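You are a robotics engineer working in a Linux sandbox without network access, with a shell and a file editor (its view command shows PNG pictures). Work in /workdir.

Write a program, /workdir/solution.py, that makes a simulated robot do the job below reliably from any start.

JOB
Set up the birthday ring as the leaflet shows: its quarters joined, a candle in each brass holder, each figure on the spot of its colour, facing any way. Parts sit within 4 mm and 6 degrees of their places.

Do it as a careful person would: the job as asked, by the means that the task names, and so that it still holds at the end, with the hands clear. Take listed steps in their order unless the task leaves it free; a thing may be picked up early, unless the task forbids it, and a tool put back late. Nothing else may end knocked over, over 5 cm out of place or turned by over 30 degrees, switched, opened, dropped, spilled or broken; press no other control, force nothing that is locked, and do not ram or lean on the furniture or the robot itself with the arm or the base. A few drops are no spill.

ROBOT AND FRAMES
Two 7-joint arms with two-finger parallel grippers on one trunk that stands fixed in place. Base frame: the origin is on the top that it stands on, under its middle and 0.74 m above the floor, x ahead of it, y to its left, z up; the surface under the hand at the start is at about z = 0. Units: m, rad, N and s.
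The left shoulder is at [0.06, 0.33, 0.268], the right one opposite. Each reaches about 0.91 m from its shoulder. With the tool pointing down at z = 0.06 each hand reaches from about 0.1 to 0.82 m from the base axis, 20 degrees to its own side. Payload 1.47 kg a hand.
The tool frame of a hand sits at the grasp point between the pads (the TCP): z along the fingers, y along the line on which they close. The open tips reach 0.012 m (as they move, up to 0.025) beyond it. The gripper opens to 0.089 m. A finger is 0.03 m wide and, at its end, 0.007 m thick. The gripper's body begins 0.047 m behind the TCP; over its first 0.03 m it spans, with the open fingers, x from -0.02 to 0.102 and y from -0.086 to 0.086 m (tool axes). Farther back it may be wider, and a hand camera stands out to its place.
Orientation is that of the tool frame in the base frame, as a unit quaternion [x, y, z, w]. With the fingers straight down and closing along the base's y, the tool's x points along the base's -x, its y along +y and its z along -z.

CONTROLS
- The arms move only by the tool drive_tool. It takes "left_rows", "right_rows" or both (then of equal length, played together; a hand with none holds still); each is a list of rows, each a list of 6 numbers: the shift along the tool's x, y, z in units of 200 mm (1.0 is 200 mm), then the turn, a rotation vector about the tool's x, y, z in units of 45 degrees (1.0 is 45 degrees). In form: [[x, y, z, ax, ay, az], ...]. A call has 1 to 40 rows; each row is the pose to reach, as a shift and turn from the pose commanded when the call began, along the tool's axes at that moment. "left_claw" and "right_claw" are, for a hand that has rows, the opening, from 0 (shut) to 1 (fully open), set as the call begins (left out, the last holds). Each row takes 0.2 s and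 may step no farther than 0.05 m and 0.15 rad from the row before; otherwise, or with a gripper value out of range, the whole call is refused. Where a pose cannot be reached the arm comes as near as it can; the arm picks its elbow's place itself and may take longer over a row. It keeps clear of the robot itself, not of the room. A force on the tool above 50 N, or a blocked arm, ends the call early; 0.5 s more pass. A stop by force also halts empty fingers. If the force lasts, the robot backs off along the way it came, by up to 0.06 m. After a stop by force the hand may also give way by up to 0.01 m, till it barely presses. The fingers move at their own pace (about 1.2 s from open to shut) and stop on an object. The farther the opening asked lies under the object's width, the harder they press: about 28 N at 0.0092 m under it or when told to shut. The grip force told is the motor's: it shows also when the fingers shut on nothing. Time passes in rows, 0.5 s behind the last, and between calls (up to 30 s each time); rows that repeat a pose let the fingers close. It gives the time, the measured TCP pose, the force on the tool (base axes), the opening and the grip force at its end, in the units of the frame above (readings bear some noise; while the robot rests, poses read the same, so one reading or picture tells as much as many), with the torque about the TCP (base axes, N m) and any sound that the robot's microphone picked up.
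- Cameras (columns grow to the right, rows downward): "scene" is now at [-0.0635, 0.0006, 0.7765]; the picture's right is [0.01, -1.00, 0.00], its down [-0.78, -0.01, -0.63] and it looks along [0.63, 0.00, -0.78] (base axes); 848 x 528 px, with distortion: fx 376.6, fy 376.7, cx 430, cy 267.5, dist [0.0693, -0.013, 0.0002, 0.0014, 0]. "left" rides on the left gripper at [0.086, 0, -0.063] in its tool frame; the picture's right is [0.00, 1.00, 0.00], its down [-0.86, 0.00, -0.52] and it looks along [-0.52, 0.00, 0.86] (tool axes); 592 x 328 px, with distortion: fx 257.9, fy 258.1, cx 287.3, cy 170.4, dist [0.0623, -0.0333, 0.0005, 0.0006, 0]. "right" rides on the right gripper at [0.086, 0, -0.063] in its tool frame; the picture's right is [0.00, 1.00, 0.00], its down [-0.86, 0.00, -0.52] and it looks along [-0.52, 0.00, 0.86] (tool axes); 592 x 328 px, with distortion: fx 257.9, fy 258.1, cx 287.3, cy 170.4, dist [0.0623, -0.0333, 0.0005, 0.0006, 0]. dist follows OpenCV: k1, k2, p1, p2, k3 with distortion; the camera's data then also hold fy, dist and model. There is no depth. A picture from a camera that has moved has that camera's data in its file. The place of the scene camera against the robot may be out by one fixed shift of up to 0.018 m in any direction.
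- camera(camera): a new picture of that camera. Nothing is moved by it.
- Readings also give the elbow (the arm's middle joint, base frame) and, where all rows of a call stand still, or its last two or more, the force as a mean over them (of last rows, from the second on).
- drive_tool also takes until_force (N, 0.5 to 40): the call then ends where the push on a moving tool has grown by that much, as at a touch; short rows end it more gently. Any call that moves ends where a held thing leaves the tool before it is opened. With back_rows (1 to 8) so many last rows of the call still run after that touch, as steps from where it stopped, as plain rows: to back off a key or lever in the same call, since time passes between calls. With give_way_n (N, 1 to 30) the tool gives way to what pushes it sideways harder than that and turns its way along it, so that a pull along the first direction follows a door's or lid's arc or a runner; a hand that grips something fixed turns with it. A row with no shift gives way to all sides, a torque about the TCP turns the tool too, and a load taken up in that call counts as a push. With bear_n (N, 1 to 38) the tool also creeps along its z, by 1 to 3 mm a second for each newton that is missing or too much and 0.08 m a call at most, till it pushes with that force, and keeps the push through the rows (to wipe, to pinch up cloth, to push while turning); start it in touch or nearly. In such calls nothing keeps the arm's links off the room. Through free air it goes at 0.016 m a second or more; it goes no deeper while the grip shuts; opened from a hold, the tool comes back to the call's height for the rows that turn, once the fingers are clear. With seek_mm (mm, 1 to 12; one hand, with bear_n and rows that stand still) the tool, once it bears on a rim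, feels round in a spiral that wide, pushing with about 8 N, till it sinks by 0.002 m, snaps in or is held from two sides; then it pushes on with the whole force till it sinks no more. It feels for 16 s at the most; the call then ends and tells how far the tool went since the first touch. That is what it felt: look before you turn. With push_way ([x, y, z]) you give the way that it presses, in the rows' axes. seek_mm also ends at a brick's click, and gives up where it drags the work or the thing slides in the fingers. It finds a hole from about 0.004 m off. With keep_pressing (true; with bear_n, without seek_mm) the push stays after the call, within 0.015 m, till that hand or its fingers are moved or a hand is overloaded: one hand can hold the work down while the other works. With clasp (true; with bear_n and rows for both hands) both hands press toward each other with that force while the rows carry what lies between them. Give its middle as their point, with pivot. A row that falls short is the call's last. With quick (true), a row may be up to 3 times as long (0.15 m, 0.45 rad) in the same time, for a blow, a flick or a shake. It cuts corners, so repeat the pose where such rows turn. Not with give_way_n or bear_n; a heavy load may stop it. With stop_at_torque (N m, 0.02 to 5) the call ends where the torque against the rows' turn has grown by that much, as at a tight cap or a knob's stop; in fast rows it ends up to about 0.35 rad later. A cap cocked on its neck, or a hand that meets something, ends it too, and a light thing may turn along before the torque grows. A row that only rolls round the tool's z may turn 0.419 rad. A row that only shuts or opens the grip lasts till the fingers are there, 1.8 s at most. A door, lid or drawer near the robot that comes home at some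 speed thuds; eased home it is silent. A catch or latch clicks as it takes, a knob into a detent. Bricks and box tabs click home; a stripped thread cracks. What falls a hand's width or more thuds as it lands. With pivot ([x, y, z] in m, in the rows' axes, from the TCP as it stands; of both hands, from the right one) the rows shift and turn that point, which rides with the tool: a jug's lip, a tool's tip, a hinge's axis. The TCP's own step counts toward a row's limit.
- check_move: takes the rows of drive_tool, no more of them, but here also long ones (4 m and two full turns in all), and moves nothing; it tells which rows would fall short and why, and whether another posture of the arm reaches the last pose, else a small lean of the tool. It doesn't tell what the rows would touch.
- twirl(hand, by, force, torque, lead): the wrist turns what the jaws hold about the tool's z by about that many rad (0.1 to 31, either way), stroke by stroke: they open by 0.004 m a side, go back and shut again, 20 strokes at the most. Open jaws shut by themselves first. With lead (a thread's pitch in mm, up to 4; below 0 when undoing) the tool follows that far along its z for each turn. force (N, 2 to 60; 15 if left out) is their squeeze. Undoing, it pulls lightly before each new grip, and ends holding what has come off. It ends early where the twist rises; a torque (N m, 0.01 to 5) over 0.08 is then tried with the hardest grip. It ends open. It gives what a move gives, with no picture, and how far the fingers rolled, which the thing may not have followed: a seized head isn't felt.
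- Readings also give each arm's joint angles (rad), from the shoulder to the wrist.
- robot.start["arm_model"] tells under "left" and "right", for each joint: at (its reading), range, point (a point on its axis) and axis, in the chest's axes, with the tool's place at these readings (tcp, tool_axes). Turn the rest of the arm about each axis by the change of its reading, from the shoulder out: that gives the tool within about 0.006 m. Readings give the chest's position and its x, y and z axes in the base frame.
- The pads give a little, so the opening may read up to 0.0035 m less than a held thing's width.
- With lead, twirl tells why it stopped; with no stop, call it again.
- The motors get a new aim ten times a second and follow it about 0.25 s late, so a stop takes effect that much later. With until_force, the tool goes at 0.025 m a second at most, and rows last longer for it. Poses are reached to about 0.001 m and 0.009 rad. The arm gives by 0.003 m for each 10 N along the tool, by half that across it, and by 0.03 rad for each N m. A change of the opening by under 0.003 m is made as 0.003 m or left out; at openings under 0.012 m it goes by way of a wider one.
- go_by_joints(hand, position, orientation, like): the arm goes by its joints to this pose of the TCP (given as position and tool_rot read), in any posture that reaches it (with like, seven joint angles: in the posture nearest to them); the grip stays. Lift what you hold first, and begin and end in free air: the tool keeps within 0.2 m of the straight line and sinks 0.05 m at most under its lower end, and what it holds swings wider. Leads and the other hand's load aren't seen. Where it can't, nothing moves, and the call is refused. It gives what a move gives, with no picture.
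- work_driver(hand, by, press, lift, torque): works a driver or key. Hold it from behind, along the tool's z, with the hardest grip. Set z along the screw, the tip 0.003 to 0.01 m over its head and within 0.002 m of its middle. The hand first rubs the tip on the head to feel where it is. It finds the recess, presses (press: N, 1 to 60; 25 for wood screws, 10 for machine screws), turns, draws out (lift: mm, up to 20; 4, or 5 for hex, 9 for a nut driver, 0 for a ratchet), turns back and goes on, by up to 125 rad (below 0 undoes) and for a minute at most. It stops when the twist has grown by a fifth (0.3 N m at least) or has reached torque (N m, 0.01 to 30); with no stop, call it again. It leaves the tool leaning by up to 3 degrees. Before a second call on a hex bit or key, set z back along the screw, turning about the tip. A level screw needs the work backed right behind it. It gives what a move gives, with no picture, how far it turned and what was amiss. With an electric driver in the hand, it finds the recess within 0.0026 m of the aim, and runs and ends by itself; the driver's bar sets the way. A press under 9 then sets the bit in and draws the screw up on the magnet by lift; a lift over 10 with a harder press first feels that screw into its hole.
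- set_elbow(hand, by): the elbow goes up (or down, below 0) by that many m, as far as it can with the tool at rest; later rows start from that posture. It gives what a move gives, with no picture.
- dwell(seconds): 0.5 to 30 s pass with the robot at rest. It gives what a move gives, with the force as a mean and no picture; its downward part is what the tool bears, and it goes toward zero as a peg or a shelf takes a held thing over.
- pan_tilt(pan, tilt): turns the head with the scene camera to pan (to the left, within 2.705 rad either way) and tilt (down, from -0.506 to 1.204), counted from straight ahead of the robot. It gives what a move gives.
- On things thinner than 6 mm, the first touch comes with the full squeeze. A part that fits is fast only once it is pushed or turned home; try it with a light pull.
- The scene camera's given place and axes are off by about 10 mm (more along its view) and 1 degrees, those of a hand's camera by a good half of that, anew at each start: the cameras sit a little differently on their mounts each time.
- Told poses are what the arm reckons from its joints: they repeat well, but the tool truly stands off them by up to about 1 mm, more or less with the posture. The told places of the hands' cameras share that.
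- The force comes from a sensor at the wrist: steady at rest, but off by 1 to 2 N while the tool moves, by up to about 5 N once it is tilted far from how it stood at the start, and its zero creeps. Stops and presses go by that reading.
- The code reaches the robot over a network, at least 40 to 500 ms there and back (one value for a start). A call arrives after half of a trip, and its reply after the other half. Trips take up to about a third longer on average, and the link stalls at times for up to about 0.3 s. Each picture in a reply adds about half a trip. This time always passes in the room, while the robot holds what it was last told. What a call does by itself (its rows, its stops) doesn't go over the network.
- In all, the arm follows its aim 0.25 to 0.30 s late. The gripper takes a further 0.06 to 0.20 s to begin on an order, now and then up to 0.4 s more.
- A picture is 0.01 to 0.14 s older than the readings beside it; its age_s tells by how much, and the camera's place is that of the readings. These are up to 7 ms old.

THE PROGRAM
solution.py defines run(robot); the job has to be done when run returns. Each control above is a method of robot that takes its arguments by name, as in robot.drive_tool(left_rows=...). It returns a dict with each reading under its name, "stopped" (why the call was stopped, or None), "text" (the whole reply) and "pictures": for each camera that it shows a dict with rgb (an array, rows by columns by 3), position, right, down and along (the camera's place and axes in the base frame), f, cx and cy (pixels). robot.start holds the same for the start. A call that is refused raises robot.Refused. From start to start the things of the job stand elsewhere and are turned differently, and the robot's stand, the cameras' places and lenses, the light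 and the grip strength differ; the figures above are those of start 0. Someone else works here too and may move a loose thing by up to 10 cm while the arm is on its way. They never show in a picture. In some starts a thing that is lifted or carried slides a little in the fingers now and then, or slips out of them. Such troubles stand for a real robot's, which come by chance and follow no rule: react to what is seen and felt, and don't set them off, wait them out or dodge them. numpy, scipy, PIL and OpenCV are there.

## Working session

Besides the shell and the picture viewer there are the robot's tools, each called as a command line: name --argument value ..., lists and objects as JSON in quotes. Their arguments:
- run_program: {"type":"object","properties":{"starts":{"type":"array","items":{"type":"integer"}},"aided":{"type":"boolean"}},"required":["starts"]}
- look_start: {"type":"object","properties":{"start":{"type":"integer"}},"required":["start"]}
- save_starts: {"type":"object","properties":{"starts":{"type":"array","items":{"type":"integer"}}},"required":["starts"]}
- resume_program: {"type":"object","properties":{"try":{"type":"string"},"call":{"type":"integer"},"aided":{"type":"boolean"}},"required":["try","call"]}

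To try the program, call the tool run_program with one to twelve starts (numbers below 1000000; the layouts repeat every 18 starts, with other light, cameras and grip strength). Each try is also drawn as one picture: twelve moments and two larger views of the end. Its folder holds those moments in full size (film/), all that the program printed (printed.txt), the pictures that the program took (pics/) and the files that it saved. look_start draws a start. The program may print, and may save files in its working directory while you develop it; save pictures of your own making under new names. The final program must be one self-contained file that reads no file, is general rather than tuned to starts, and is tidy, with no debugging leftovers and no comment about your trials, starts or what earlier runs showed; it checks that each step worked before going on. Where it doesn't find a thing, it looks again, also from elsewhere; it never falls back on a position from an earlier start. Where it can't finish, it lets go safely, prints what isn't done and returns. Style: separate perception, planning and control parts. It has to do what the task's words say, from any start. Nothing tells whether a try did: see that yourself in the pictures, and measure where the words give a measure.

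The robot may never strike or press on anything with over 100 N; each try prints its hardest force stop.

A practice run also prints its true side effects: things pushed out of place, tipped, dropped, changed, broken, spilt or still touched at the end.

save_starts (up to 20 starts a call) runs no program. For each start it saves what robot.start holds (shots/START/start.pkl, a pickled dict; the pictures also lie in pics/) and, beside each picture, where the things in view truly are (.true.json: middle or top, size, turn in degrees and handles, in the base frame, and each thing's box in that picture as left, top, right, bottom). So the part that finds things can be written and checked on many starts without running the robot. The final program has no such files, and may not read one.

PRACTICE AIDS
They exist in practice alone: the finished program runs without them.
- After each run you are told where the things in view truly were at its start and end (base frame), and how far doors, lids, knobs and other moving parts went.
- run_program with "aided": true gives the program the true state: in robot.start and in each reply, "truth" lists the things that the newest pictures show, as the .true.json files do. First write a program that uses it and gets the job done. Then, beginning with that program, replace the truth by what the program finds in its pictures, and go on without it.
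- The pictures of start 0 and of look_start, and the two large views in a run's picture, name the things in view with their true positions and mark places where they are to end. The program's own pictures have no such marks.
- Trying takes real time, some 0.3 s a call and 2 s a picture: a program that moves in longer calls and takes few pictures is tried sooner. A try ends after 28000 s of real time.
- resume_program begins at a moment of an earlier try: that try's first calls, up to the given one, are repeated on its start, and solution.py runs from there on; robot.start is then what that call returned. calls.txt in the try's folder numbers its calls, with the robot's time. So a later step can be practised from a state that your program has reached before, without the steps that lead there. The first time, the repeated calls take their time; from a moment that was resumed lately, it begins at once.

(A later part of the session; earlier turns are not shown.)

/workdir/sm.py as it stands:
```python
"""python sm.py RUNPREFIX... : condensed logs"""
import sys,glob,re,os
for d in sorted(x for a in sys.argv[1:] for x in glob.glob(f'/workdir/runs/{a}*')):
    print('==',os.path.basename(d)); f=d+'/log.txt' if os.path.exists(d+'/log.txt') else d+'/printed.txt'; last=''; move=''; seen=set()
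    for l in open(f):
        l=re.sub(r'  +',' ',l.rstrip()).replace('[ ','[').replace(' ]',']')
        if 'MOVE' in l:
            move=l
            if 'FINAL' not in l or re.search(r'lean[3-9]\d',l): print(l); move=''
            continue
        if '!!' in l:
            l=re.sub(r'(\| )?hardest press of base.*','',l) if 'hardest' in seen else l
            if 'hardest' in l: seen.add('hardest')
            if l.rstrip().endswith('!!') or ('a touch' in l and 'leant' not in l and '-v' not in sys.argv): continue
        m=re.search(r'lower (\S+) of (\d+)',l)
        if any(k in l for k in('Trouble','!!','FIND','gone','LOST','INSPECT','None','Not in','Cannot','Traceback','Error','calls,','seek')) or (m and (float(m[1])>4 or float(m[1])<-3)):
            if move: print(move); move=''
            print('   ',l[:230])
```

```bash
cd /workdir && cat src/f_scene.py src/e_search.py; cat rec.py; cat build.py
```

```text
# =============================================================================
# Perception: the scene
# =============================================================================

# The colour by which each kind is looked for; large and unmistakable things come first.
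KEY_COLOURS = {"blue": "blue", "red": "red", "green": "green", "yellow": "yellow",
               "peg board": "board", "quarter board": "board", "house": "purple", "heart": "pink",
               "tree": "green", "boat": "blue", "four": "red", "lighthouse": "red", "fish": "orange",
               "star": "yellow", "candle": "wax", "holder": "brass"}
WORK_AREA = np.array([[0.2, -0.46, 0.005], [0.8, 0.47, 0.085]])
FOUND = 0.55


def best_views(views, point, count):
    """The nearest views that show a point, from directions as different as can be had."""
    views = [view for view in views if view.shows(point)]
    rays = np.array([view.T[:3, 3] - point for view in views]).reshape(-1, 3)
    worth, chosen = 1 / np.linalg.norm(rays, axis=1), []
    while len(chosen) < min(count, len(views)):
        chosen.append(worth.argmax())
        worth *= np.minimum(1, np.linalg.norm(unit(rays) - unit(rays[chosen[-1]]), axis=1) / 0.5)
        worth[chosen] = -1
    return [views[index] for index in chosen]


class Scene:
    """Where the furniture and the parts are, as far as the pictures have shown."""

    def __init__(self):
        self.furniture = {name: Part(name) for name in FURNITURE}
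        self.parts = [Part(kind) for kind in (*QUARTERS, *FIGURES, *["holder"] * 4, *["candle"] * 4)]

    def of_kind(self, kind):
        return [part for part in self.parts if part.kind == kind]

    def things(self, without=()):
        """All that is known to stand on the table or beside it."""
        return [thing for thing in (*self.furniture.values(), *self.parts)
                if thing.T is not None and thing not in without and thing.kind != "table"]

    def lost(self):
        return [thing for thing in (*self.furniture.values(), *self.parts) if thing.T is None]

    def known(self, without=()):
        return [(thing.shape, thing.T) for thing in self.things(without)]

    def find_table(self, views):
        """The table from its green top, and with it the counter that stands beside it."""
        search = Search(views, (0.3, -0.6, 0), (0.95, 0.6, 0))
        green = search.voxels[search.voxel_scores("table") > 0.5]
        corner = np.percentile(green, 99.5, axis=0)
        T = fit_pose(views, shape_of("table"), pose(corner), (0.02, 0.02, 1e-5, 1e-5, 1e-5, 0.03),
                     pose(corner), self.known([self.furniture["counter"]]), (14, 8, 4, 2))
        self.furniture["table"].T = self.furniture["counter"].T = T

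    def find_leaflet(self, views):
        """The leaflet's stand: first its front edge, then its place along that, which few views tell."""
        shape, others = shape_of("leaflet"), self.known()

        def best_fit(poses):
            fits = [fit_pose(views, shape, T, (0.02, 0.02, 1e-5, 1e-5, 1e-5, 0.1), None, others, (20, 12, 6, 3, 1.5))
                    for T in poses]
            return max(((agreement(views, shape, T, others), T) for T in fits), key=lambda pair: pair[0])

        guesses = Search(views, *WORK_AREA, others).candidates(shape, "white", [np.eye(3)], [0], (3, 3, 0, 0, 0, 3), 3)
        if guesses:
            front = best_fit(guesses)[1]
            score, T = best_fit([front @ pose((0, 0.025 * step, 0)) for step in range(-5, 6)])
            self.furniture["leaflet"].T = T if score > 0.45 else None

    def hides(self, part, view):
        """Whether other things keep most of a part from a view."""
        return colour_match([view], part.shape, part.T, self.known([part]))[1] < 0.2

    def holes(self):
        """The floors of all holes that can take a peg or a candle."""
        things = [self.furniture["peg board"], *self.parts]
        return np.concatenate([apply(thing.T, HOLES[thing.kind]) for thing in things
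                               if thing.T is not None and thing.kind in HOLES] + [NOWHERE])

    def seated(self, T):
        """Whether a part with this pose stands in a hole."""
        return tilt_of(T) < 20 * DEG and (np.linalg.norm(self.holes() - T[:3, 3], axis=1) < 5 * MM).any()

    def rests(self, thing, T):
        """Whether a pose neither floats nor sinks into what lies beneath it."""
        if thing.kind in (*FURNITURE, *QUARTERS) or self.seated(T):
            return True
        points = apply(T, thing.shape.probes)
        gaps = [shape.distance(apply(inverse(where), points)) for shape, where in self.known([thing])]
        return abs(min([points[:, 2].min(), *gaps])) < 3.5 * MM

    def settle(self, part):
        """Corrects a figure's or a holder's height so that it rests on the level that it is near."""
        if part.kind not in (*QUARTERS, "candle"):
            levels = [RING_HEIGHT - PEG_LENGTH] if self.seated(part.T) else [0, BOARD_HEIGHT, RING_HEIGHT]
            sink = min(apply(part.T, part.shape.corners)[:, 2].min() - np.array(levels), key=abs)
            self.shift(part, shifted(part.T, -sink * (abs(sink) < 2.5 * MM) * UP))

    def riders(self, part):
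        """The parts that stand in a part's holes."""
        holes = apply(part.T, HOLES.get(part.kind, NOWHERE))
        return [other for other in self.parts
                if other.T is not None and (np.linalg.norm(holes - other.T[:3, 3], axis=1) < 5 * MM).any()]

    def shift(self, part, T):
        """Gives a part a new pose; its riders go along."""
        for rider in self.riders(part):
            self.shift(rider, T @ inverse(part.T) @ rider.T)
        part.T = T

    def update(self, views, parts=(), held=None):
        """Measures the ring's quarters and these parts anew; forgets and returns what the views belie."""
        resting = [part for part in self.parts if part.T is not None and part is not held]
        for part in resting:
            near = [view for view in views if np.linalg.norm(view.T[:3, 3] - part.middle) < 0.34]
            if part in parts or (part.placed and part.kind in QUARTERS):
                self.refit(part, best_views(near, part.middle, 5) if len(near) > 1 else near, part in parts)
            else:
                sight = near, part.shape, part.T, self.known([part])
                share, area = colour_match(*sight)
                if area > 0.35 and share < 0.42 and absence(*sight) > 0.2:
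                    part.forget()
        return [part for part in resting if part.T is None]

    def refit(self, part, views, wanted):
        """Corrects a resting part's pose if the views show it, or forgets it if they belie it."""
        others, T = self.known([part]), part.T
        area = colour_match(views, part.shape, T, others)[1]
        if area < (0.06 if wanted else 0.4):
            return
        quarter, several = part.kind in QUARTERS, len(views) > 1
        if several:
            height, tilt = 2 * MM, (1.5 if quarter else 4) * DEG
        elif tilt_of(T) < (1.5 if quarter or part.kind == "candle" else 5) * DEG:
            T = turned(T, swing(T[:3, 2], UP), part.middle)
            height, tilt = (1.5 if quarter else 0.3) * MM, (1 if part.kind == "candle" else 0.2) * DEG
        else:
            height, tilt = 0.5 * MM, 1.5 * DEG
        sigma = 3 * MM, 3 * MM, height, tilt, tilt, (2 if quarter else 8) * DEG
        fitted = fit_pose(views, part.shape, T, sigma, None, others, (7, 4, 2.5, 1.5))
        score = agreement(views, part.shape, fitted, others)
        if quarter and score < 0.65 and area > 0.2:
            wide = fit_pose(views, part.shape, T, sigma, None, others, (28, 20, 12, 7, 4, 2.5, 1.5))
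            score, fitted = max((score, fitted), (agreement(views, part.shape, wide, others), wide),
                                key=lambda pair: pair[0])
        if score > 0.45:
            self.shift(part, fitted if part.shape.sidedness else aligned(part.T, fitted))
        elif area > 0.2 and (not part.placed or absence(views, part.shape, part.T, others) > -0.2):
            part.forget()

    def find(self, views, area=WORK_AREA):
        """Searches the views for what is lost, the plain cases first; the rest is left without a pose."""
        if self.furniture["leaflet"].T is None:
            self.find_leaflet(views)
        things = [thing for thing in self.lost() if thing.kind in KEY_COLOURS]
        search = Search(views, *area, self.known())
        for effort, enough in ((1, 0.72), (2, 0.62), (3, FOUND)):
            for thing in sorted(things, key=lambda thing: list(KEY_COLOURS).index(thing.kind)):
                if thing.T is None:
                    score, T = self._best_candidate(search, thing, effort)
                    if score > enough - 0.1 * (thing.kind in FURNITURE):
                        thing.T = T
                        search.explain(thing.shape, T)

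    def _best_candidate(self, search, thing, effort):
        shape, flat, holes = thing.shape, np.eye(3), ()
        if thing.kind in FURNITURE:
            attitudes, levels, freedom = [flat], [0], (3, 3, 0, 0, 0, 3)
            sigma, reaches = (0.02, 0.02, 1e-5, 1e-5, 1e-5, 0.1), (20, 12, 6, 3, 1.5)
        elif thing.kind in QUARTERS:
            attitudes = [flat, rot_x(np.pi)] if effort > 2 else [flat]
            levels, freedom = [0, 0.009], (1.5, 1.5, 0.3 * effort, 0.3 * effort, 0.3 * effort, 1.5)
            sigma, reaches = (0.01, 0.01, 0.005, 0.1, 0.1, 0.1), (12, 7, 4, 2.5, 1.5)
        else:
            tilts = {"holder": (77, 180), "candle": (90,)}.get(thing.kind, (95, -95))
            attitudes = [flat] + [rot_x(tilt * DEG) for tilt in tilts]
            holes, wobble = self.holes(), 1.2 if effort > 2 else 0.12
            levels, freedom = [0, 0.006, 0.009, 0.02], (1, 1, 0.4 * effort, wobble, wobble, 1.5)
            sigma, reaches = (0.004, 0.004, 0.004, 0.1, 0.1, 0.2), (6, 4, 2.5, 1.5)
        best, others = (0, None), self.known()
        for T in search.candidates(shape, KEY_COLOURS[thing.kind], attitudes, levels, freedom, effort, holes):
            views = best_views(search.views, apply(T, shape.middle), 6)
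            T = fit_pose(views, shape, T, sigma, None, others, reaches)
            score = agreement(views, shape, T, others) * (1 if self.rests(thing, T) else 0.75)
            score *= 0.85 if tilt_of(T) > 150 * DEG else 1
            if score > best[0]:
                best = score, T
        return best


# =============================================================================
# Perception: calibrating a camera and searching for things
# =============================================================================

def calibrate(views, shape, T):
    """Corrects the views' camera so that they agree on a shape that lies flat on the table."""
    camera = views[0].camera
    sigma = np.r_[0.05, 0.05, 1 * MM, 0.1 * DEG, 0.1 * DEG, 1, [0.01] * 3, [1.5 * DEG] * 3]
    for reach in (22, 14, 9, 6, 4, 2.5, 1.5, 1.5):
        about, blocks, targets = apply(T, shape.middle), [], []
        for view in views:
            outline = visible_outline(view, shape, T, ())
            if len(outline.points) > 5:
                rows, misses = edge_equations(view, outline, T, reach, about)
                turn_rows = rows[:, 3:] + np.cross(about - view.T[:3, 3], rows[:, :3])
                blocks.append(np.c_[rows, -rows[:, :3] @ view.T[:3, :3], -turn_rows @ view.T[:3, :3]])
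                targets.append(misses)
        if not blocks:
            break
        rows, targets = np.concatenate(blocks), np.concatenate(targets)
        state = np.r_[0, 0, about[2] - shape.middle[2], swing(UP, T[:3, 2]),
                      camera.correction[:3, 3], rotation_vector(camera.correction[:3, :3])]
        step = np.linalg.solve(rows.T @ rows + np.diag(sigma ** -2), rows.T @ targets - state / sigma ** 2)
        T = shifted(turned(T, step[3:6], about), step[:3])
        camera.correction = camera.correction @ pose(step[6:9], rotation(step[9:]))
    error = UP * (apply(T, shape.middle)[2] - shape.middle[2])
    camera.offset = camera.offset - error
    return shifted(T, -error)


class Search:
    """Finds shapes by their colours in a set of views, in pixels that nothing known explains."""

    def __init__(self, views, low, high, known=(), cell=6 * MM):
        self.views = views
        self.random = np.random.default_rng(len(views))
        self.seen = [view.valid & ~view.cover(*view.fingers, 3) for view in views]
        self.free = [seen.copy() for seen in self.seen]
        grids = np.meshgrid(*[np.arange(a, b + cell / 2, cell) for a, b in zip(low, high)])
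        self.voxels = np.stack(grids, -1).reshape(-1, 3).astype(np.float32)
        self.spots = [np.ravel_multi_index(view.pixels(self.voxels), view.valid.shape) for view in views]
        for shape, T in known:
            self.explain(shape, T)

    def explain(self, shape, T):
        for view, free in zip(self.views, self.free):
            printed = shape is shape_of("leaflet")
            free &= ~(view.cover(shape, T, 2) if printed else view.explained(shape, T))

    def voxel_scores(self, material):
        """For each voxel, the share of the views that show the material's colour there."""
        fits = np.ascontiguousarray(colour_table()[:, MATERIAL[material]])
        total, count = 0, 1
        for view, seen, free, spots in zip(self.views, self.seen, self.free, self.spots):
            total = total + (fits[view.codes] * free).ravel()[spots]
            count = count + (0.4 * seen + 0.6 * free).ravel()[spots]
        return total / count

    def peaks(self, material, count, apart):
        scores, peaks = self.voxel_scores(material), []
        order = np.argsort(-scores)[:20000]
        order = order[scores[order] > 0.4 * scores[order[0]]]
        while len(order) and len(peaks) < count:
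            peaks.append(self.voxels[order[0]])
            order = order[np.linalg.norm(self.voxels[order, :2] - peaks[-1][:2], axis=1) > apart]
        return np.array(peaks).reshape(-1, 3)

    def scores(self, shape, poses, samples):
        """For many poses at once: the pixels that show the shape's colours, less those that don't."""
        pick = np.linspace(0, len(shape.face_points) - 1, samples).astype(int)
        pick = pick[shape.face_materials[pick] != MATERIAL["hole"]]
        turns = poses[:, :3, :3].transpose(0, 2, 1).astype(np.float32)
        points = shape.face_points[pick].astype(np.float32) @ turns + np.float32(poses[:, None, :3, 3])
        normals = shape.face_normals[pick].astype(np.float32) @ turns
        total = 0
        for view, free in zip(self.views, self.free):
            rays = np.float32(view.T[:3, 3]) - points
            facing = np.maximum(np.einsum("pnk,pnk->pn", normals, rays), 0)
            facing *= np.maximum(np.einsum("pnk,pnk->pn", rays, rays), 0.15 ** 2) ** -1.5
            at = view.pixels(points)
            fits = colour_table()[view.codes[at], shape.face_materials[pick]]
            total = total + (facing * free[at] * (fits - 0.3)).sum(1)
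        return total / len(pick)

    def guesses(self, shape, material, peaks, attitude, levels, count):
        """Random resting poses that put a point of the material on a peak of its colour."""
        own = self.random.choice(shape.face_points[shape.face_materials == MATERIAL[material]], count)
        most = np.pi / 3 if shape is shape_of("leaflet") else np.pi
        yaws = Rotation.from_rotvec(np.outer(self.random.uniform(-most, most, count), UP))
        poses = np.tile(np.eye(4), (count, 1, 1))
        poses[:, :3, :3] = yaws.as_matrix() @ attitude
        poses[:, :3, 3] = self.random.choice(peaks, count) - yaws.apply(own @ attitude.T)
        lowest = poses[:, 2, 3] + (shape.corners @ attitude[2]).min()
        level = np.array(levels)[np.abs(lowest[:, None] - levels).argmin(1)]
        poses[:, 2, 3] += level - lowest
        return poses

    def climb(self, shape, poses, freedom):
        """Improves each pose by random steps that grow smaller."""
        tries = 14
        for size in 0.72 ** np.arange(9):
            steps = self.random.normal(size=(len(poses), tries, 6)) * freedom * size
            steps[:, 0] = 0
            steps = steps.reshape(-1, 6)
            trials = np.repeat(poses, tries, axis=0)
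            middles = trials[:, :3, :3] @ shape.middle + trials[:, :3, 3]
            turns = Rotation.from_rotvec(steps[:, 3:] * 0.012 / shape.radius).as_matrix()
            trials[:, :3, :3] = turns @ trials[:, :3, :3]
            trials[:, :3, 3] = middles + steps[:, :3] * 0.006 - trials[:, :3, :3] @ shape.middle
            scores = self.scores(shape, trials, 110).reshape(-1, tries)
            poses = trials.reshape(-1, tries, 4, 4)[np.arange(len(poses)), scores.argmax(1)]
        return poses, scores.max(1)

    def candidates(self, shape, material, attitudes, levels, freedom, effort, holes=()):
        """The likeliest poses: the two best in holes and in each attitude, unless they fall far behind."""
        peaks = self.peaks(material, 5 * effort, min(0.7 * shape.radius, 0.04))
        found = []
        if len(holes):
            poses = np.array([shifted(spin, hole) for hole in holes for spin in SPINS[:None if shape.sidedness else 1]])
            found += zip(*distinct(shape, poses, self.scores(shape, poses, 110), 2))
        for attitude in attitudes if len(peaks) else ():
            share = effort / (1 + len(attitudes))
            poses = self.guesses(shape, material, peaks, attitude, levels, int(4000 * share))
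            poses, _ = distinct(shape, poses, self.scores(shape, poses, 50), int(4 + 24 * share))
            found += zip(*distinct(shape, *self.climb(shape, poses, np.array(freedom)), 2))
        found.sort(key=lambda pair: -pair[1])
        return [T for T, score in found[:3 + effort] if score >= min(found[0][1], 0.55 * found[0][1])]


def distinct(shape, poses, scores, count):
    """The best poses that differ clearly from each other, and their scores."""
    probes = shape.middle + np.array([[0, 0, 1], [0, 0, -1], [shape.sidedness, 0, 0]]) * shape.radius
    places = probes @ poses[:, :3, :3].transpose(0, 2, 1) + poses[:, None, :3, 3]
    left, chosen = np.argsort(-scores), []
    while len(left) and len(chosen) < count:
        chosen.append(left[0])
        left = left[np.linalg.norm(places[left] - places[left[0]], axis=2).max(1) > 0.5 * shape.radius]
    return poses[chosen], scores[chosen]


# ---- development instrumentation ----
import time as _time, pickle as _pickle, traceback as _tb
np.set_printoptions(precision=4, suppress=True, linewidth=200)
_STATE = None
def _strip(r): return dict(r, pictures={c: {k: v for k, v in p.items() if k != 'rgb'} for c, p in r.get('pictures', {}).items()})
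def _snap(job):
    sc = job.scene
    return dict(call=len(_R.log) - 1, start=_strip(_R.start), site=job.planner.site, things=[(t.T, t.placed) for t in (*sc.furniture.values(), *sc.parts)],
                arms=[(a.parked, a.told_aim, a.camera.correction, a.camera.offset, a.camera.gain, a.camera.mount) for a in job.pilot.arms])
def _restore(job):
    sc = job.scene; job.planner.site = _STATE['site']
    for t, row in zip((*sc.furniture.values(), *sc.parts), _STATE['things']): t.T, t.placed = row
    for a, row in zip(job.pilot.arms, _STATE['arms']):
        a.parked, a.told_aim, a.camera.correction, a.camera.offset, a.camera.gain, m = row; a.camera.mounts = [m] * 30; a.look()
class Recorder:
    def __init__(s, robot):
        s.robot, s.start, s.Refused, s.snaps, s.first = robot, robot.start, robot.Refused, [], 0
        if _STATE:
            s.start = dict(_STATE['start'], **robot.dwell(seconds=0.5)); s.first = _STATE['call'] + 1
        s.log = [None] * s.first + [('start', {}, _strip(s.start))]
    def __getattr__(s, name):
        def call(**kw):
            try:
                r = getattr(s.robot, name)(**kw)
            except s.Refused as e:
                s.log.append((name, kw, str(e))); _p('    !! refused', name, str(e)[:300]); raise
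            s.log.append((name, kw, _strip(r)))
            t = r.get('text', '')
            if name != 'camera':
                odd = [l for l in t.split('\n') if not l.startswith(('time', 'left', 'right', 'chest', 'head')) and 'as much as was asked' not in l and 'since the first touch' not in l]
                if odd: _p('    !!', ' | '.join(odd)[:400])
            return r
        return call
    def save(s):
        _pickle.dump(s.log, open('rec.pkl', 'wb')); _pickle.dump(s.snaps, open('snaps.pkl', 'wb'))
_R = None
_LOG = open('log.txt', 'w')
import builtins as _b
def print(*a): _b.print(*a); _b.print(*a, file=_LOG, flush=True)
def _p(*a): _b.print(f'[{len(_R.log) - 1}]', *a, file=_LOG, flush=True)
def _d(T):
    az, le = azimuth_and_lean(T); return f'{T[:3,3].round(3)} az{az/DEG:.0f} lean{np.linalg.norm(le)/DEG:.0f}'
def _m(v): return '(' + ' '.join(f'{x:.1f}' for x in v) + ')'
def _delta(A, B, p):
    D = B @ inverse(A); return _m((apply(D, p) - p) * 1000) + _m(rotation_vector(D[:3, :3]) / DEG)
def _wrap(owner, name):
    def deco(f):
        old = owner[name] if isinstance(owner, dict) else getattr(owner, name)
        static = not isinstance(owner, dict) and isinstance(owner.__dict__[name], staticmethod)
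        new = lambda *a, **k: f(old, *a, **k)
        if isinstance(owner, dict): owner[name] = new
        else: setattr(owner, name, staticmethod(new) if static else new)
    return deco
@_wrap(Job, 'build')
def _(old, job):
    if _STATE: job.lookout.first_survey = lambda: _restore(job)
    old(job)
@_wrap(Job, 'attempt')
def _(old, job, m):
    _R.snaps.append(_snap(job))
    a = m.arm; e = a.read('elbow') - a.kinematics.shoulder; h = a.kinematics.heading(a.T[:3, 3])
    _p(f'MOVE {m.part.kind} {a.side[0]} c{m.cost:.1f} (g{m.grasp.cost:.1f} p{m.pick.cost:.1f} r{m.release.cost:.1f}) w{m.grasp.width*1000:.0f} {_d(m.pick.way[0])} -> {_d(m.release.way[0])}', 'FINAL' if m.seat.final else f'tilt{tilt_of(m.seat.T)/DEG:.0f}', f't={max(x.reading["time_s"] for x in job.pilot.arms):.0f}')
    old(job, m)
    if m.seat.final and m.part.T is not None and all(h.T is not None for h in m.seat.hosts): _p('    misfit', _m(np.array(m.seat.misfit(m.part)) * (1000, 1000, 1 / DEG)))
@_wrap(Scene, 'refit')
def _(old, sc, part, views, wanted):
    T, mid = part.T, part.middle; old(sc, part, views, wanted)
    if part.T is None: _p('    refit', part.kind, 'LOST')
    elif part.T is T: wanted and _p('    refit', part.kind, 'unseen')
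    elif wanted or difference(T, part.T, mid)[0] > 0.002: _p('    refit', part.kind, _delta(T, part.T, mid), f'{agreement(views, part.shape, part.T, sc.known([part])):.2f}')
@_wrap(Scene, 'update')
def _(old, sc, *a):
    g = old(sc, *a)
    if g: _p('    gone', [(p.kind, p.last_seen.round(3)) for p in g])
    return g
@_wrap(Arm, 'sweep')
def _(old, a, postures, end):
    n, t = len(_R.log), a.reading['time_s']; r = old(a, postures, end); e = np.abs(a.joints - postures[-1]).max()
    _p(f'    sweep {a.side[0]} {len(postures)}/{len(_R.log) - n} {a.reading["time_s"] - t:.1f}s', a.joints.round(2), _delta(end, a.T, end[:3, 3]), f'!! joints off {e:.2f}' * int(e > 0.15))
    return r
@_wrap(Pilot, '_draw_back')
def _(old, a, gap):
    _p('    !! draw back', a.side, _d(a.T)); old(a, gap)
@_wrap(Arm, 'press')
def _(old, a, rows, **k):
    T = a.T; old(a, rows, **k); _p('    press', *k, _m((a.T - T)[:3, 3] @ np.c_[T[:3, 0], T[:3, 1], UP] * 1000), f'{difference(T, a.T, UP)[1]/DEG:.1f}deg F{_m(a.read("ft_force"))}')
@_wrap(Job, 'inspect')
def _(old, job):
    _p('INSPECT'); old(job); sc = job.scene
    _p('    ring', ' '.join(p.kind[:4] + _m(min((np.array(s.misfit(p)) * (1000, 1000, 1 / DEG) for s in seats_for(sc, p, job.planner.site)), key=lambda m: m[0], default=())) for p in sc.parts if p.T is not None and p.placed))
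Part.score = 1
@_wrap(Scene, '_best_candidate')
def _(old, sc, search, thing, effort):
    r = old(sc, search, thing, effort); thing.score = r[0]; return r
@_wrap(Scene, 'find')
def _(old, sc, views, *a):
    things = sc.lost(); t = _time.time(); old(sc, views, *a)
    _p(f'FIND {len(views)} views {_time.time()-t:.0f}s', ' '.join(f'{p.kind}:{p.score:.2f}' + (f'@{p.middle.round(3)}/{tilt_of(p.T)/DEG:.0f}' if p.T is not None and len(things) < 8 else '') for p in things if p.score < 0.72 or len(things) < 8))
@_wrap(globals(), 'fit_held')
def _(old, view, shape, held, trust, occ):
    r = old(view, shape, held, trust, occ)
    _p('    held', None if r is None else _delta(held, r, np.array([0, 0, .018])) + f' {agreement([view], shape, view.tool @ r, occ):.2f}')
    return r
@_wrap(Handler, '_lower')
def _(old, arm, seat, tool, attempt):
    h = old(arm, seat, tool, attempt)
    _p(f'    lower {h*1000:.1f} of {seat.depth*1000:.0f} gap {arm.gap} off', _m((arm.T - tool)[:3, 3] @ tool[:3, :2] * 1000))
    return h
@_wrap(Arm, 'look')
def _(old, arm):
    v = old(arm); v.index = len(_R.log) - 1; v.aim = arm.aim; _VIEWS.append(v.index); return v
_VIEWS = []
_run = run
def run(robot):
    global _R
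    _R = Recorder(robot); t = _time.time()
    try: _run(_R)
    except Exception: print(_tb.format_exc())
    finally:
        print(f'{len(_R.log)} calls, {len(_VIEWS)} pictures, {_time.time()-t:.0f}s real, cpu {_time.process_time():.0f}s')
        if not getattr(type(robot), 'replay', False): _R.save()
"""python build.py [extra.py ...] [RUN:CALL] : concatenates src/*.py (and extras; RUN:CALL embeds a snapshot to resume from)"""
import sys,glob,pickle,base64
core=''.join(open(f).read() for f in sorted(glob.glob('/workdir/src/*.py')))
open('/workdir/core.py','w').write(core)
extra=''
for a in sys.argv[1:]:
    if ':' in a:
        run,call=a.split(':'); snaps=pickle.load(open(f'/workdir/runs/{run}/snaps.pkl','rb'))
        snap=[s for s in snaps if s['call']==int(call)][0]
        extra+=f"import base64\n_STATE = _pickle.loads(base64.b64decode({base64.b64encode(pickle.dumps(snap))!r}))\n"
    else: extra+=open(a).read()
open('/workdir/solution.py','w').write(core+extra)
```

```bash
cd /workdir && ls runs | tail -30 && cat dv.py && cat t33.py && python sm.py 022_62 | head -80
```

```text
011_start17
012_start12
012_start13
012_start7
012_start9
013_start19
013_start22
013_start23
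013_start24
013_start28
013_start31
014_start25
014_start27
014_start30
014_start34
014_start40
014_start46
015_start25
016_start38
016_start52
019_start54
019_start915
020_start54
021_start915
022_start52
022_start57
022_start62
022_start65
022_start68
022_start69
"""development helpers"""
import pickle, glob, json, time, sys
from scipy.spatial.distance import cdist
from core import *
import core
from mont import mont
np.set_printoptions(precision=4,suppress=True,linewidth=200)
def toolpose(r,h): return pose(r[h+'_position'],Rotation.from_quat(r[h+'_tool_rot']).as_matrix())
def views_of(log,cams=None):
    cams=cams or {'left':Camera(),'right':Camera()}
    return [View(p,cams[h],toolpose(r,h),r[h+'_finger_gap']) for h,r,p in log],cams
def bgr(v): return np.clip(v.rgb[:,:,::-1],0,255).astype(np.uint8).copy()
def overlay(v,items,s=2,occl=True,crop=None):
    im=cv2.resize(bgr(v),None,fx=s,fy=s,interpolation=cv2.INTER_CUBIC)
    for k,(sh,T) in enumerate(items):
        o=visible_outline(v,sh,T,[it for j,it in enumerate(items) if j!=k] if occl else [])
        if len(o.points):
            for u in v.project(apply(T,o.points))[0]:
                cv2.circle(im,tuple(((u+.5)*s*16-8).astype(int)),10,(255,255,0),-1,cv2.LINE_AA,4)
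    if crop is not None:
        u=((v.project(crop[0])[0]+.5)*s).astype(int); r=crop[1]
        im=cv2.getRectSubPix(im,(2*r,2*r),(float(u[0]),float(u[1])))
    return im
def labels(v,items):
    H,W=v.valid.shape
    uu,vv=np.meshgrid(np.arange(W),np.arange(H))
    d=np.stack([(uu-v.centre[0])/v.focal[0],(vv-v.centre[1])/v.focal[1],np.ones((H,W))],-1)@v.T[:3,:3].T
    dep=np.full((H,W),np.inf); lab=np.full((H,W),-1); own=np.full((H,W),-1)
    for k,(sh,T) in enumerate([*items,v.fingers]):
        m=v.cover(sh,T,1)
        if not m.any(): continue
        dd=d[m]@T[:3,:3]; o=apply(inverse(T),v.T[:3,3])
        z,ma=map(np.concatenate,zip(*[sh.cast(o,dd[i:i+8000]) for i in range(0,len(dd),8000)]))
        b=z<dep[m]; idx=tuple(a[b] for a in np.nonzero(m)); dep[idx]=z[b]; lab[idx]=ma[b]; own[idx]=k
    return lab,own,d
def gmm(X,k,it=25,seed=0):
    from scipy.cluster.vq import kmeans2
    rng=np.random.default_rng(seed); X=X[rng.permutation(len(X))[:30000]].astype(float)
    l=kmeans2(X*[1,1,.4],k,minit='++',seed=seed)[1] if k>1 else np.zeros(len(X),int)
    R=np.eye(k)[l]; U=np.ones_like(R)
    for _ in range(it):
        out=[];P=[];Us=[]
        for j in range(k):
            w=R[:,j]*U[:,j]; m=w@X/w.sum(); C=((X-m).T*w)@(X-m)/R[:,j].sum()+np.diag([.018,.018,.06])**2
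            Lc=np.linalg.cholesky(C); d=(((X-m)@np.linalg.inv(Lc).T)**2).sum(1)
            P.append(R[:,j].mean()*(1+d/10)**-6.5/np.prod(np.diag(Lc))); Us.append(13/(10+d)); out.append((m,Lc,R[:,j].mean()))
        P=np.array(P).T; R=P/P.sum(1,keepdims=True); U=np.array(Us).T
    return out
def write_colours(S,K):
    lines=[]
    for name in MATERIALS:
        if name not in S: continue
        X=np.concatenate(S[name])
        for m,Lc,w in gmm(X,K.get(name,1)):
            print(name,len(X),round(w,2),m)
            if w>0.04: lines.append(f'    ("{name}", {tuple(int(round(a*1000)) for a in m)}, {tuple(int(round(a*1000)) for a in Lc[np.tril_indices(3)])}),')
    open('/workdir/src/c_colours.py','w').write('''
# =============================================================================
# Perception: colours and views
# =============================================================================

# The materials' colours as clusters of colour_features, in thousandths: the
# mean, and the lower triangle of the covariance's Cholesky root.
COLOURS = (
'''+'\n'.join(lines)+'\n)\n')
def load(run): return pickle.load(open(f'/workdir/runs/{run}/rec.pkl','rb'))
def calls(run,lo=0,hi=10000,side=None):
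    for i,(n,kw,r) in enumerate(load(run)):
        if not lo<=i<hi or n in('start','camera'): continue
        if isinstance(r,str): print(i,n,'REFUSED',r); continue
        h='left' if 'left_rows' in kw or kw.get('hand')=='left' else 'right'
        if side and h!=side: continue
        T=toolpose(r,h); az,le=azimuth_and_lean(T); t=r['text']; extra=[l for l in t.split('\n') if not l.split(':')[0].startswith(('time','left','right','chest','head'))]
        print(i,f"{r['time_s']:.0f}s",h[0],len(kw.get(h+'_rows',[])),T[:3,3],round(az/DEG),(le[:2]/DEG).round(),np.round(r[h+'_joint angles'],2),r[h+'_finger_gap'],r[h+'_ft_force'],{k:(round(v,3) if isinstance(v,float) else v) for k,v in kw.items() if 'rows' not in k} or '',' '.join(extra))
def rec_views(run):
    cams={'left':Camera(),'right':Camera()}; V=[]; last=None
    for i,(n,kw,r) in enumerate(load(run)):
        if isinstance(r,str): continue
        if n=='camera':
            h=kw['camera']
            if h!='scene': v=View(r['pictures'][h],cams[h],toolpose(last,h),last[h+'_finger_gap']); v.side=h; v.index=i; V.append(v)
        else: last=r
    return V,cams
RUNS={s:(f'007_start{s}' if s<9 and s!=7 else f'008_start{s}') for s in range(18)}
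NAMES={'blue ring':'blue','green ring':'green','yellow ring':'yellow','red ring':'red','holder':'holder','beeswax':'candle','four':'four','boat':'boat','fish':'fish','lighthouse':'lighthouse','star':'star','heart':'heart','tree':'tree','house':'house'}
def truth(s):
    out={}
    for f in glob.glob(f'/workdir/shots/{s}/pics/*.true.json'):
        for t in json.load(open(f))['things']:
            k=[v for n,v in NAMES.items() if n in t['name']]
            if k: out[(k[0],tuple(t['centre']))]=t
    return [(k[0],t) for k,t in out.items()]
def centre(kind,T):
    return apply(T,np.array([0.097,0,0.01]) if kind in QUARTERS else np.array([0,0,shape_of(kind).middle[2]]))
def cal_views(s):
    V,cams=rec_views(RUNS[s]); C=pickle.load(open('/workdir/cals.pkl','rb'))
    for h in cams: cams[h].correction=C[s,h][0]; cams[h].offset=C[s,h][2]
    return V
def ortho(V,z,x0,x1,y0,y1,res,how='median'):
    xs=np.arange(x1,x0,-res); ys=np.arange(y1,y0,-res); X,Y=np.meshgrid(xs,ys,indexing='ij'); P=np.stack([X,Y,np.full(X.shape,z)],-1); A=[]
    for v in V:
        uv=v.project(P)[0].astype(np.float32); im=cv2.remap(v.rgb,uv[...,0],uv[...,1],cv2.INTER_LINEAR)
        ok=(v.valid&~v.cover(*v.fingers,4))[v.pixels(P)]; im[~ok]=np.nan; A.append(im)
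    import warnings; warnings.simplefilter('ignore')
    return np.nan_to_num(np.nanmedian(np.array(A),0))[:,:,::-1].clip(0,255).astype(np.uint8).copy()
BGR={'red':(40,40,200),'green':(40,140,40),'blue':(200,90,40),'yellow':(30,200,230),'orange':(30,130,240),'pink':(170,130,240),'purple':(170,70,130),'white':(245,245,245),'brass':(40,130,160),'wax':(60,180,220),'brown':(40,70,110),'wood':(120,160,200),'board':(170,205,225),'table':(150,185,150),'floor':(90,90,90),'black':(30,30,30),'hole':(60,60,60),'bore':(20,70,90)}
def topview(items,res=0.0016,box_=(0.2,0.8,-0.46,0.5),label=''):
    x0,x1,y0,y1=box_; im=np.full((int((x1-x0)/res),int((y1-y0)/res),3),110,np.uint8); sol=[]
    for sh,T in items:
        for c,m in zip(sh.solid_corners,sh.materials):
            p=apply(T,c); sol.append((p[:,2].max(),p,MATERIALS[m]))
    for z,p,m in sorted(sol,key=lambda a:a[0]):
        uv=np.c_[(y1-p[:,1])/res,(x1-p[:,0])/res]; h=cv2.convexHull((uv*16).astype(np.int32))
        cv2.fillConvexPoly(im,h,BGR[m],cv2.LINE_AA,4)
    cv2.putText(im,label,(im.shape[1]//2,20),0,0.7,(0,0,0),2)
    return im
def gt_scene(s,name='gt'):
    L=pickle.load(open(f'/workdir/v/{name}{s}.pkl','rb')); sc=Scene()
    for p,row in zip([*sc.furniture.values(),*sc.parts],L):
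        assert p.kind==row[0],(p.kind,row[0]); p.T=row[1]
    return sc
from pv import picmap
def pic_views(run,start,gaps=lambda c:0.0888):
    st=pickle.load(open(f'/workdir/shots/{start}/start.pkl','rb')); cams={'left':Camera(),'right':Camera()}; V={}
    mount={h:inverse(toolpose(st,h))@View(st['pictures'][h],Camera(),toolpose(st,h),0.08).told for h in cams}
    class L(dict):
        def __missing__(s,c):
            f=s.M[c]; h=f.split('_')[-1][:-4]; p=json.load(open(f[:-3]+'json')); p['rgb']=cv2.imread(f)[:,:,::-1]
            T=pose(p['position'],Rotation.from_matrix(np.array([p['right'],p['down'],p['along']]).T).as_matrix())
            v=View(p,cams[h],T@inverse(mount[h]),gaps(c)); v.side=h; v.index=c; s[c]=v; return v
    V=L(); V.M=picmap(run)
    t=[t for k,t in truth(start) if k=='blue'][0]; yaw=(t['yaw']+90)*DEG
    T0=pose(np.array(t['centre'])-polar(0.097,yaw)-0.01*UP,rot_z(yaw)); cs=sorted(V.M)[:27]
    for h,orb in (('right',cs[2:8]),('left',cs[14:20])):
        b=calibrate([V[c] for c in orb],shape_of('blue'),T0)
        m=[V[c] for c in cs if V[c].side==h and agreement([V[c]],shape_of('blue'),b)>0.3]
        b=calibrate(m,shape_of('blue'),b); print(h,len(m),cams[h].offset*1000,cams[h].correction[:3,3]*1000,rotation_vector(cams[h].correction[:3,:3])/DEG,apply(b,shape_of('blue').middle))
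    return V
class Run:
    """views of a recorded run with its calibration, and scenes from its snapshots"""
    def __init__(s,run):
        s.run=run; s.log=load(run); s.snaps=pickle.load(open(f'/workdir/runs/{run}/snaps.pkl','rb')); s.M=picmap(run); s.cams={}; s.cache={}
        for h,row in zip(('left','right'),s.snaps[0]['arms']):
            c=s.cams[h]=Camera(); _,_,c.correction,c.offset,c.gain,m=row; c.mounts=[m]*300
    def last(s,c):
        while s.log[c][0]=='camera' or isinstance(s.log[c][2],str): c-=1
        return s.log[c][2]
    def pics(s,lo=0,hi=99999): return [c for c,l in enumerate(s.log) if l and l[0]=='camera' and lo<=c<=hi]
    def __getitem__(s,c):
        if c not in s.cache:
            h=s.log[c][1]['camera']; p=dict(s.log[c][2]['pictures'][h]); p['rgb']=cv2.imread(s.M[c])[:,:,::-1]; r=s.last(c)
            v=View(p,s.cams[h],toolpose(r,h),r[h+'_finger_gap']); v.side=h; v.index=c; s.cache[c]=v
        return s.cache[c]
    def scene(s,c,after=False):
        sn=[x for x in s.snaps if x['call']>=c][0] if after else [x for x in s.snaps if x['call']<=c][-1]; sc=Scene()
        for t,row in zip((*sc.furniture.values(),*sc.parts),sn['things']): t.T,t.placed=row
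        sc.site=sn['site']; return sc
def label(im,t): cv2.putText(im,str(t),(4,16),0,0.55,(0,0,0),3); cv2.putText(im,str(t),(4,16),0,0.55,(255,255,255),1); return im
def grid(ims,cols,f='/workdir/v/a.png'):
    ims=ims+[np.zeros_like(ims[0])]*(-len(ims)%cols); cv2.imwrite(f,np.vstack([np.hstack(ims[i:i+cols]) for i in range(0,len(ims),cols)]))
def episodes(run):
    """(R, scene, part, held pose from the look before the grip, held views)"""
    import re
    R=Run(run); L=open(f'/workdir/runs/{run}/printed.txt').read().split('\n'); M=[(int(m[1]),m[2]) for l in L if (m:=re.match(r'\[(\d+)\] MOVE (\w+)',l))]+[(99999,'')]
    H=[int(m[1]) for l in L if (m:=re.match(r'\[(\d+)\] +held',l))]
    for (a,kind),(b,_) in zip(M,M[1:]):
        cs=[c for c in H if a<c<=b]
        if not cs: continue
        sc=R.scene(a); v=R[cs[0]]; p=min(sc.of_kind(kind),key=lambda p:9 if p.T is None else np.linalg.norm(p.middle-v.tool[:3,3]))
        sc.refit(p,[R[R.pics(a+1,b)[0]]],True)
        if p.T is None: continue
        held=inverse(v.tool)@p.T
        if kind not in QUARTERS:
            held[1,3]=0
            if p.shape.sidedness and abs(held[1,1])>0.9: held=turned(held,swing(held[:3,1],np.array([0,np.sign(held[1,1]),0])),held[:3,3])
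        yield R,sc,p,held,cs
from dv import *
rim = np.array([polar(RING_OUTER, d * DEG) + 5 * MM * UP for d in range(0, 360, 2)])
def gaps(sc,site): return [sc.furniture[n].shape.distance(apply(inverse(sc.furniture[n].T),rim+site[:3,3]),0.1)*1000 for n in ('peg board','quarter board','leaflet')]
rows=[]
for run in sorted(glob.glob('runs/0[12]*/snaps.pkl')):
    try: R=Run(run.split('/')[1]); sc=R.scene(R.snaps[0]['call']); sl=R.scene(99999)
    except Exception as e: continue
    s=int(R.run.split('start')[1]); rows.append((s%18,R.run,sc.site[:2,3].round(3),np.round(gaps(sc,sc.site),1),np.round(gaps(sl,sl.site),1)))
for r in sorted(rows,key=lambda r:r[0]): print(*r)
R=Run('022_start62'); ims=[]
for c in (62,143,99999):
    sc=R.scene(c); im=topview([(t.shape,t.T) for t in [sc.furniture['table']]+sc.things() if t.kind!='counter'],label=str(c))
    for p in rim+sc.site[:3,3]: cv2.circle(im,(int((0.5-p[1])/0.0016),int((0.8-p[0])/0.0016)),1,(0,0,0),-1)
    ims.append(im)
    print([ (n,sc.furniture[n].T[:2,3].round(4),round(yaw_of(sc.furniture[n].T)/DEG,1)) for n in ('peg board','quarter board','leaflet')])
grid(ims,3)
```

```bash
cd /workdir && cat sm.py; ls runs/022_start62; python sm.py 022_start62 | head -90; python t33.py
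```

```text
"""python sm.py RUNPREFIX... : condensed logs"""
import sys,glob,re,os
for d in sorted(x for a in sys.argv[1:] for x in glob.glob(f'/workdir/runs/{a}*')):
    print('==',os.path.basename(d)); f=d+'/log.txt' if os.path.exists(d+'/log.txt') else d+'/printed.txt'; last=''; move=''; seen=set()
    for l in open(f):
        l=re.sub(r'  +',' ',l.rstrip()).replace('[ ','[').replace(' ]',']')
        if 'MOVE' in l:
            move=l
            if 'FINAL' not in l or re.search(r'lean[3-9]\d',l): print(l); move=''
            continue
        if '!!' in l:
            l=re.sub(r'(\| )?hardest press of base.*','',l) if 'hardest' in seen else l
            if 'hardest' in l: seen.add('hardest')
            if l.rstrip().endswith('!!') or ('a touch' in l and 'leant' not in l and '-v' not in sys.argv): continue
        m=re.search(r'lower (\S+) of (\d+)',l)
        if any(k in l for k in('Trouble','!!','FIND','gone','LOST','INSPECT','None','Not in','Cannot','Traceback','Error','calls,','seek')) or (m and (float(m[1])>4 or float(m[1])<-3)):
            if move: print(move); move=''
            print('   ',l[:230])
calls.txt
film
film.png
log.txt
pics
printed.txt
rec.pkl
snaps.pkl
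solution.py
== 022_start62
    [62] FIND 17 views 89s
[62] MOVE heart l c9.9 (g2.9 p0.1 r0.1) w38 [0.524 0.127 0.027] az-79 lean4 -> [0.632 0.08 0.028] az180 lean5 tilt95 t=87
[82] MOVE heart l c6.7 (g2.9 p0.1 r0.0) w38 [0.613 0.079 0.029] az-0 lean48 -> [0.629 0.081 0.056] az-120 lean50 tilt0 t=157
[143] MOVE green r c0.5 (g0.0 p0.2 r0.0) w50 [0.622 -0.22 0.035] az-88 lean0 -> [0.541 -0.052 0.027] az46 lean0 FINAL t=281
    [160] lower 4.3 of 20 gap 0.0512 off (0.7 -0.2)
    [165] lower 4.3 of 20 gap 0.0512 off (-0.3 -0.9)
[173] MOVE green r c0.2 (g0.0 p0.0 r0.1) w50 [0.541 -0.052 0.034] az46 lean1 -> [0.539 -0.052 0.026] az46 lean0 FINAL t=342
    [189] lower 4.4 of 20 gap 0.0515 off (1.0 -0.4)
    [194] lower 4.6 of 20 gap 0.0515 off (0.7 -0.6)
    [199] lower 4.9 of 20 gap 0.0515 off (0.4 -0.1)
    [204] lower 4.4 of 20 gap 0.0515 off (0.7 -0.3)
    [209] lower 4.8 of 20 gap 0.0515 off (1.0 -0.8)
    [214] lower 4.9 of 20 gap 0.0515 off (1.0 -0.3)
    Trouble: the green does not go in.
[233] MOVE green r c0.3 (g0.0 p0.1 r0.0) w50 [0.589 -0.208 0.036] az45 lean0 -> [0.533 -0.056 0.027] az45 lean0 FINAL t=451
    [251] lower 11.2 of 20 gap 0.0512 off (0.1 -0.4)
    [256] lower 4.3 of 20 gap 0.0512 off (0.8 -0.4)
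    [261] lower 4.8 of 20 gap 0.0512 off (1.0 -0.1)
    [266] lower 5.9 of 20 gap 0.0512 off (1.1 -0.4)
    [271] lower 5.2 of 20 gap 0.0512 off (0.4 -0.2)
    [276] lower 5.5 of 20 gap 0.0512 off (1.2 -0.4)
    Trouble: the green does not go in.
[295] MOVE green r c1.5 (g0.7 p0.1 r0.1) w50 [0.599 -0.195 0.036] az-126 lean0 -> [0.54 -0.046 0.026] az-127 lean0 FINAL t=567
    [313] lower 20.6 of 20 gap 0.0508 off (1.5 1.4)
    [318] !! stopped in row 2 (right hand): it sank and bears again, or is held from two sides; the commanded pose is now the measured one
    [318] press seek_mm (1.5 -1.0 -15.1) 5.2deg F(0.1 -1.0 1.1)
    [319] lower 5.2 of 20 gap 0.0508 off (2.4 -0.0)
    [324] lower 4.8 of 20 gap 0.0508 off (0.9 1.0)
    [329] lower 4.5 of 20 gap 0.0508 off (-0.3 0.3)
    [334] lower 4.8 of 20 gap 0.0508 off (0.1 1.2)
    [339] lower 5.2 of 20 gap 0.0508 off (0.3 0.7)
    Trouble: the green does not go in.
[359] MOVE green r c0.5 (g0.0 p0.2 r0.0) w50 [0.585 -0.209 0.036] az163 lean0 -> [0.522 -0.062 0.026] az42 lean0 FINAL t=681
    [376] lower 5.1 of 20 gap 0.0512 off (0.6 0.2)
    [381] lower 6.0 of 20 gap 0.0512 off (0.4 -0.7)
    [386] lower 6.6 of 20 gap 0.0512 off (-0.4 -0.4)
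    [391] lower 7.2 of 20 gap 0.0512 off (0.4 -0.0)
    [396] lower 6.7 of 20 gap 0.0512 off (0.3 -0.7)
    [401] lower 6.9 of 20 gap 0.0512 off (0.9 -0.3)
    Trouble: the green does not go in.
[441] MOVE green r c0.4 (g0.0 p0.0 r0.3) w50 [0.516 -0.064 0.035] az41 lean1 -> [0.515 -0.065 0.026] az40 lean0 FINAL t=838
    [457] lower 6.0 of 20 gap 0.0515 off (1.3 -0.5)
    [462] lower 6.3 of 20 gap 0.0515 off (1.0 -1.0)
    [467] lower 6.5 of 20 gap 0.0515 off (0.9 -0.5)
    [472] lower 7.1 of 20 gap 0.0515 off (0.5 -1.1)
    [477] lower 6.1 of 20 gap 0.0515 off (1.0 -0.8)
    [482] lower 6.8 of 20 gap 0.0515 off (0.2 -0.9)
    Trouble: the green does not go in.
[533] MOVE yellow l c0.7 (g0.0 p0.2 r0.4) w50 [0.427 -0.227 0.035] az-88 lean0 -> [0.355 -0.054 0.028] az-51 lean0 FINAL t=1007
    [549] lower 24.2 of 20 gap 0.0512 off (-0.2 0.2)
    [555] !! stopped in row 2 (left hand): it sank and bears again, or is held from two sides; the commanded pose is now the measured one
    [555] press seek_mm (-4.6 1.7 -7.3) 4.5deg F(0.2 0.9 0.6)
    [555] lower 17.3 of 20 gap 0.0512 off (-4.9 1.2)
    [561] lower 18.0 of 20 gap 0.0512 off (-0.6 -0.7)
    [566] !! stopped in row 2 (left hand): it sank and bears again, or is held from two sides; the commanded pose is now the measured one
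    [566] press seek_mm (-0.1 0.8 -14.7) 4.3deg F(-0.3 0.7 -0.6)
    [567] lower 4.4 of 20 gap 0.0512 off (-1.2 0.3)
    [575] INSPECT
[589] MOVE yellow r c0.7 (g0.0 p0.1 r0.2) w50 [0.364 -0.052 0.031] az-46 lean3 -> [0.503 -0.211 0.036] az14 lean0 tilt0 t=1108
[608] MOVE yellow r c0.8 (g0.0 p0.1 r0.5) w50 [0.503 -0.212 0.036] az14 lean0 -> [0.365 -0.053 0.03] az-46 lean0 FINAL t=1177
    [618] sweep r 1/1 2.6s [0.49 -0.04 0.25 2.4 0.02 0.78 1.53] (0.0 0.3 0.4)(0.0 0.0 0.2) !! joints off 0.25
    [624] lower 13.3 of 20 gap 0.0512 off (-0.4 0.0)
    [629] lower 13.0 of 20 gap 0.0512 off (-0.5 -0.8)
    [634] lower 13.4 of 20 gap 0.0512 off (-0.6 -0.9)
    [639] !! stopped in row 2 (right hand): it sank and bears again, or is held from two sides; the commanded pose is now the measured one
    [639] press seek_mm (1.5 3.7 -18.5) 2.7deg F(0.4 -0.6 0.2)
[642] MOVE yellow r c1.1 (g0.0 p0.0 r0.6) w50 [0.359 -0.054 0.032] az131 lean4 -> [0.36 -0.055 0.03] az130 lean0 FINAL t=1245
    [653] sweep r 1/1 1.2s [0.58 -0.05 0.16 2.42 0.01 0.78 -1.54] (0.2 0.8 0.4)(0.0 0.1 -0.0) !! joints off 0.16
[864] MOVE house l c5.3 (g0.9 p1.7 r0.0) w12 [0.473 0.405 0.051] az-36 lean41 -> [0.339 -0.025 0.059] az-79 lean40 FINAL t=1708
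[902] MOVE candle l c0.0 (g0.0 p0.0 r0.0) w12 [0.45 0.253 0.071] az-16 lean0 -> [0.359 -0.055 0.093] az-50 lean0 FINAL t=1786
    [916] lower 15.1 of 14 gap 0.0121 off (0.2 0.5)
    [921] !! stopped in row 2 (left hand): it sank and bears again, or is held from two sides; the commanded pose is now the measured one
    [921] press seek_mm (-3.9 -0.9 -13.8) 0.2deg F(0.2 0.2 0.2)
[943] MOVE candle l c0.0 (g0.0 p0.0 r0.0) w12 [0.45 0.315 0.072] az-4 lean0 -> [0.527 0.087 0.087] az-34 lean0 FINAL t=1878
    [961] INSPECT
    978 calls, 274 pictures, 2783s real, cpu 125s
0 019_start54 [0.502 0.002] [21.6 28.1 29.6] [22.2 27.4 31. ]
1 013_start19 [0.458 0.014] [17.8 12.6 47.2] [17.6 12.9 46.3]
2 016_start38 [ 0.49  -0.002] [40.8 31.9 36.1] [40.5 32.3 36.6]
3 022_start57 [ 0.498 -0.014] [20.4 14.  33.1] [18.8 15.7 35.5]
4 013_start22 [ 0.482 -0.006] [38.5 26.  46.3] [39.4 25.2 47.1]
4 014_start40 [ 0.482 -0.002] [33.7 31.3 45.2] [33.1 31.8 47.5]
5 013_start23 [ 0.486 -0.01 ] [42.4 30.5 42.5] [40.7 32.1 45.5]
6 013_start24 [0.486 0.002] [28.8 30.8 38.8] [29.5 30.  39.5]
7 014_start25 [0.474 0.002] [26.9 34.9 47.2] [26.9 34.7 50. ]
8 022_start62 [0.462 0.026] [ 5.5  3.  42.3] [15.7 -4.  26. ]
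9 014_start27 [0.47  0.002] [30.1 29.  51.6] [25.8 33.4 53.1]
10 013_start28 [ 0.466 -0.006] [38.9 34.3 46.3] [38.4 34.8 47.1]
10 014_start46 [0.47  0.002] [30.8 42.8 48.7] [30.7 43.  49.3]
11 022_start65 [0.498 0.006] [26.9 37.  33.8] [26.9 37.  33.7]
12 014_start30 [0.458 0.01 ] [22.  32.9 59.8] [21.6 33.3 60.7]
13 013_start31 [0.526 0.03 ] [ 3.1  2.3 61.9] [ 2.6  3.7 66.3]
14 011_start14 [0.49  0.002] [29.3 23.4 36.7] [30.6 22.5 41.1]
14 022_start68 [ 0.49  -0.002] [35.8 17.1 36.6] [34.4 18.4 36.1]
15 022_start69 [ 0.486 -0.006] [37.6 25.8 38.6] [36.4 27.  38.7]
16 014_start34 [0.486 0.002] [28.8 38.2 44.1] [28.8 38.2 44.1]
16 016_start52 [0.482 0.002] [25.3 36.2 41.4] [25.3 36.2 41.4]
16 022_start52 [0.486 0.002] [30.3 36.3 44.7] [32.2 34.4 45.2]
17 011_start17 [ 0.494 -0.002] [34.4 23.1 32.4] [36.8 20.8 34.8]
[('peg board', array([0.5603, 0.2837]), np.float64(179.9)), ('quarter board', array([ 0.536 , -0.2229]), np.float64(-177.9)), ('leaflet', array([ 0.282 , -0.0028]), np.float64(-0.1))]
[('peg board', array([0.5603, 0.2837]), np.float64(179.9)), ('quarter board', array([ 0.536 , -0.2229]), np.float64(-177.9)), ('leaflet', array([ 0.282 , -0.0028]), np.float64(-0.1))]
[('peg board', array([0.5603, 0.2837]), np.float64(179.9)), ('quarter board', array([ 0.536 , -0.2229]), np.float64(-177.9)), ('leaflet', array([ 0.282 , -0.0028]), np.float64(-0.1))]
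```

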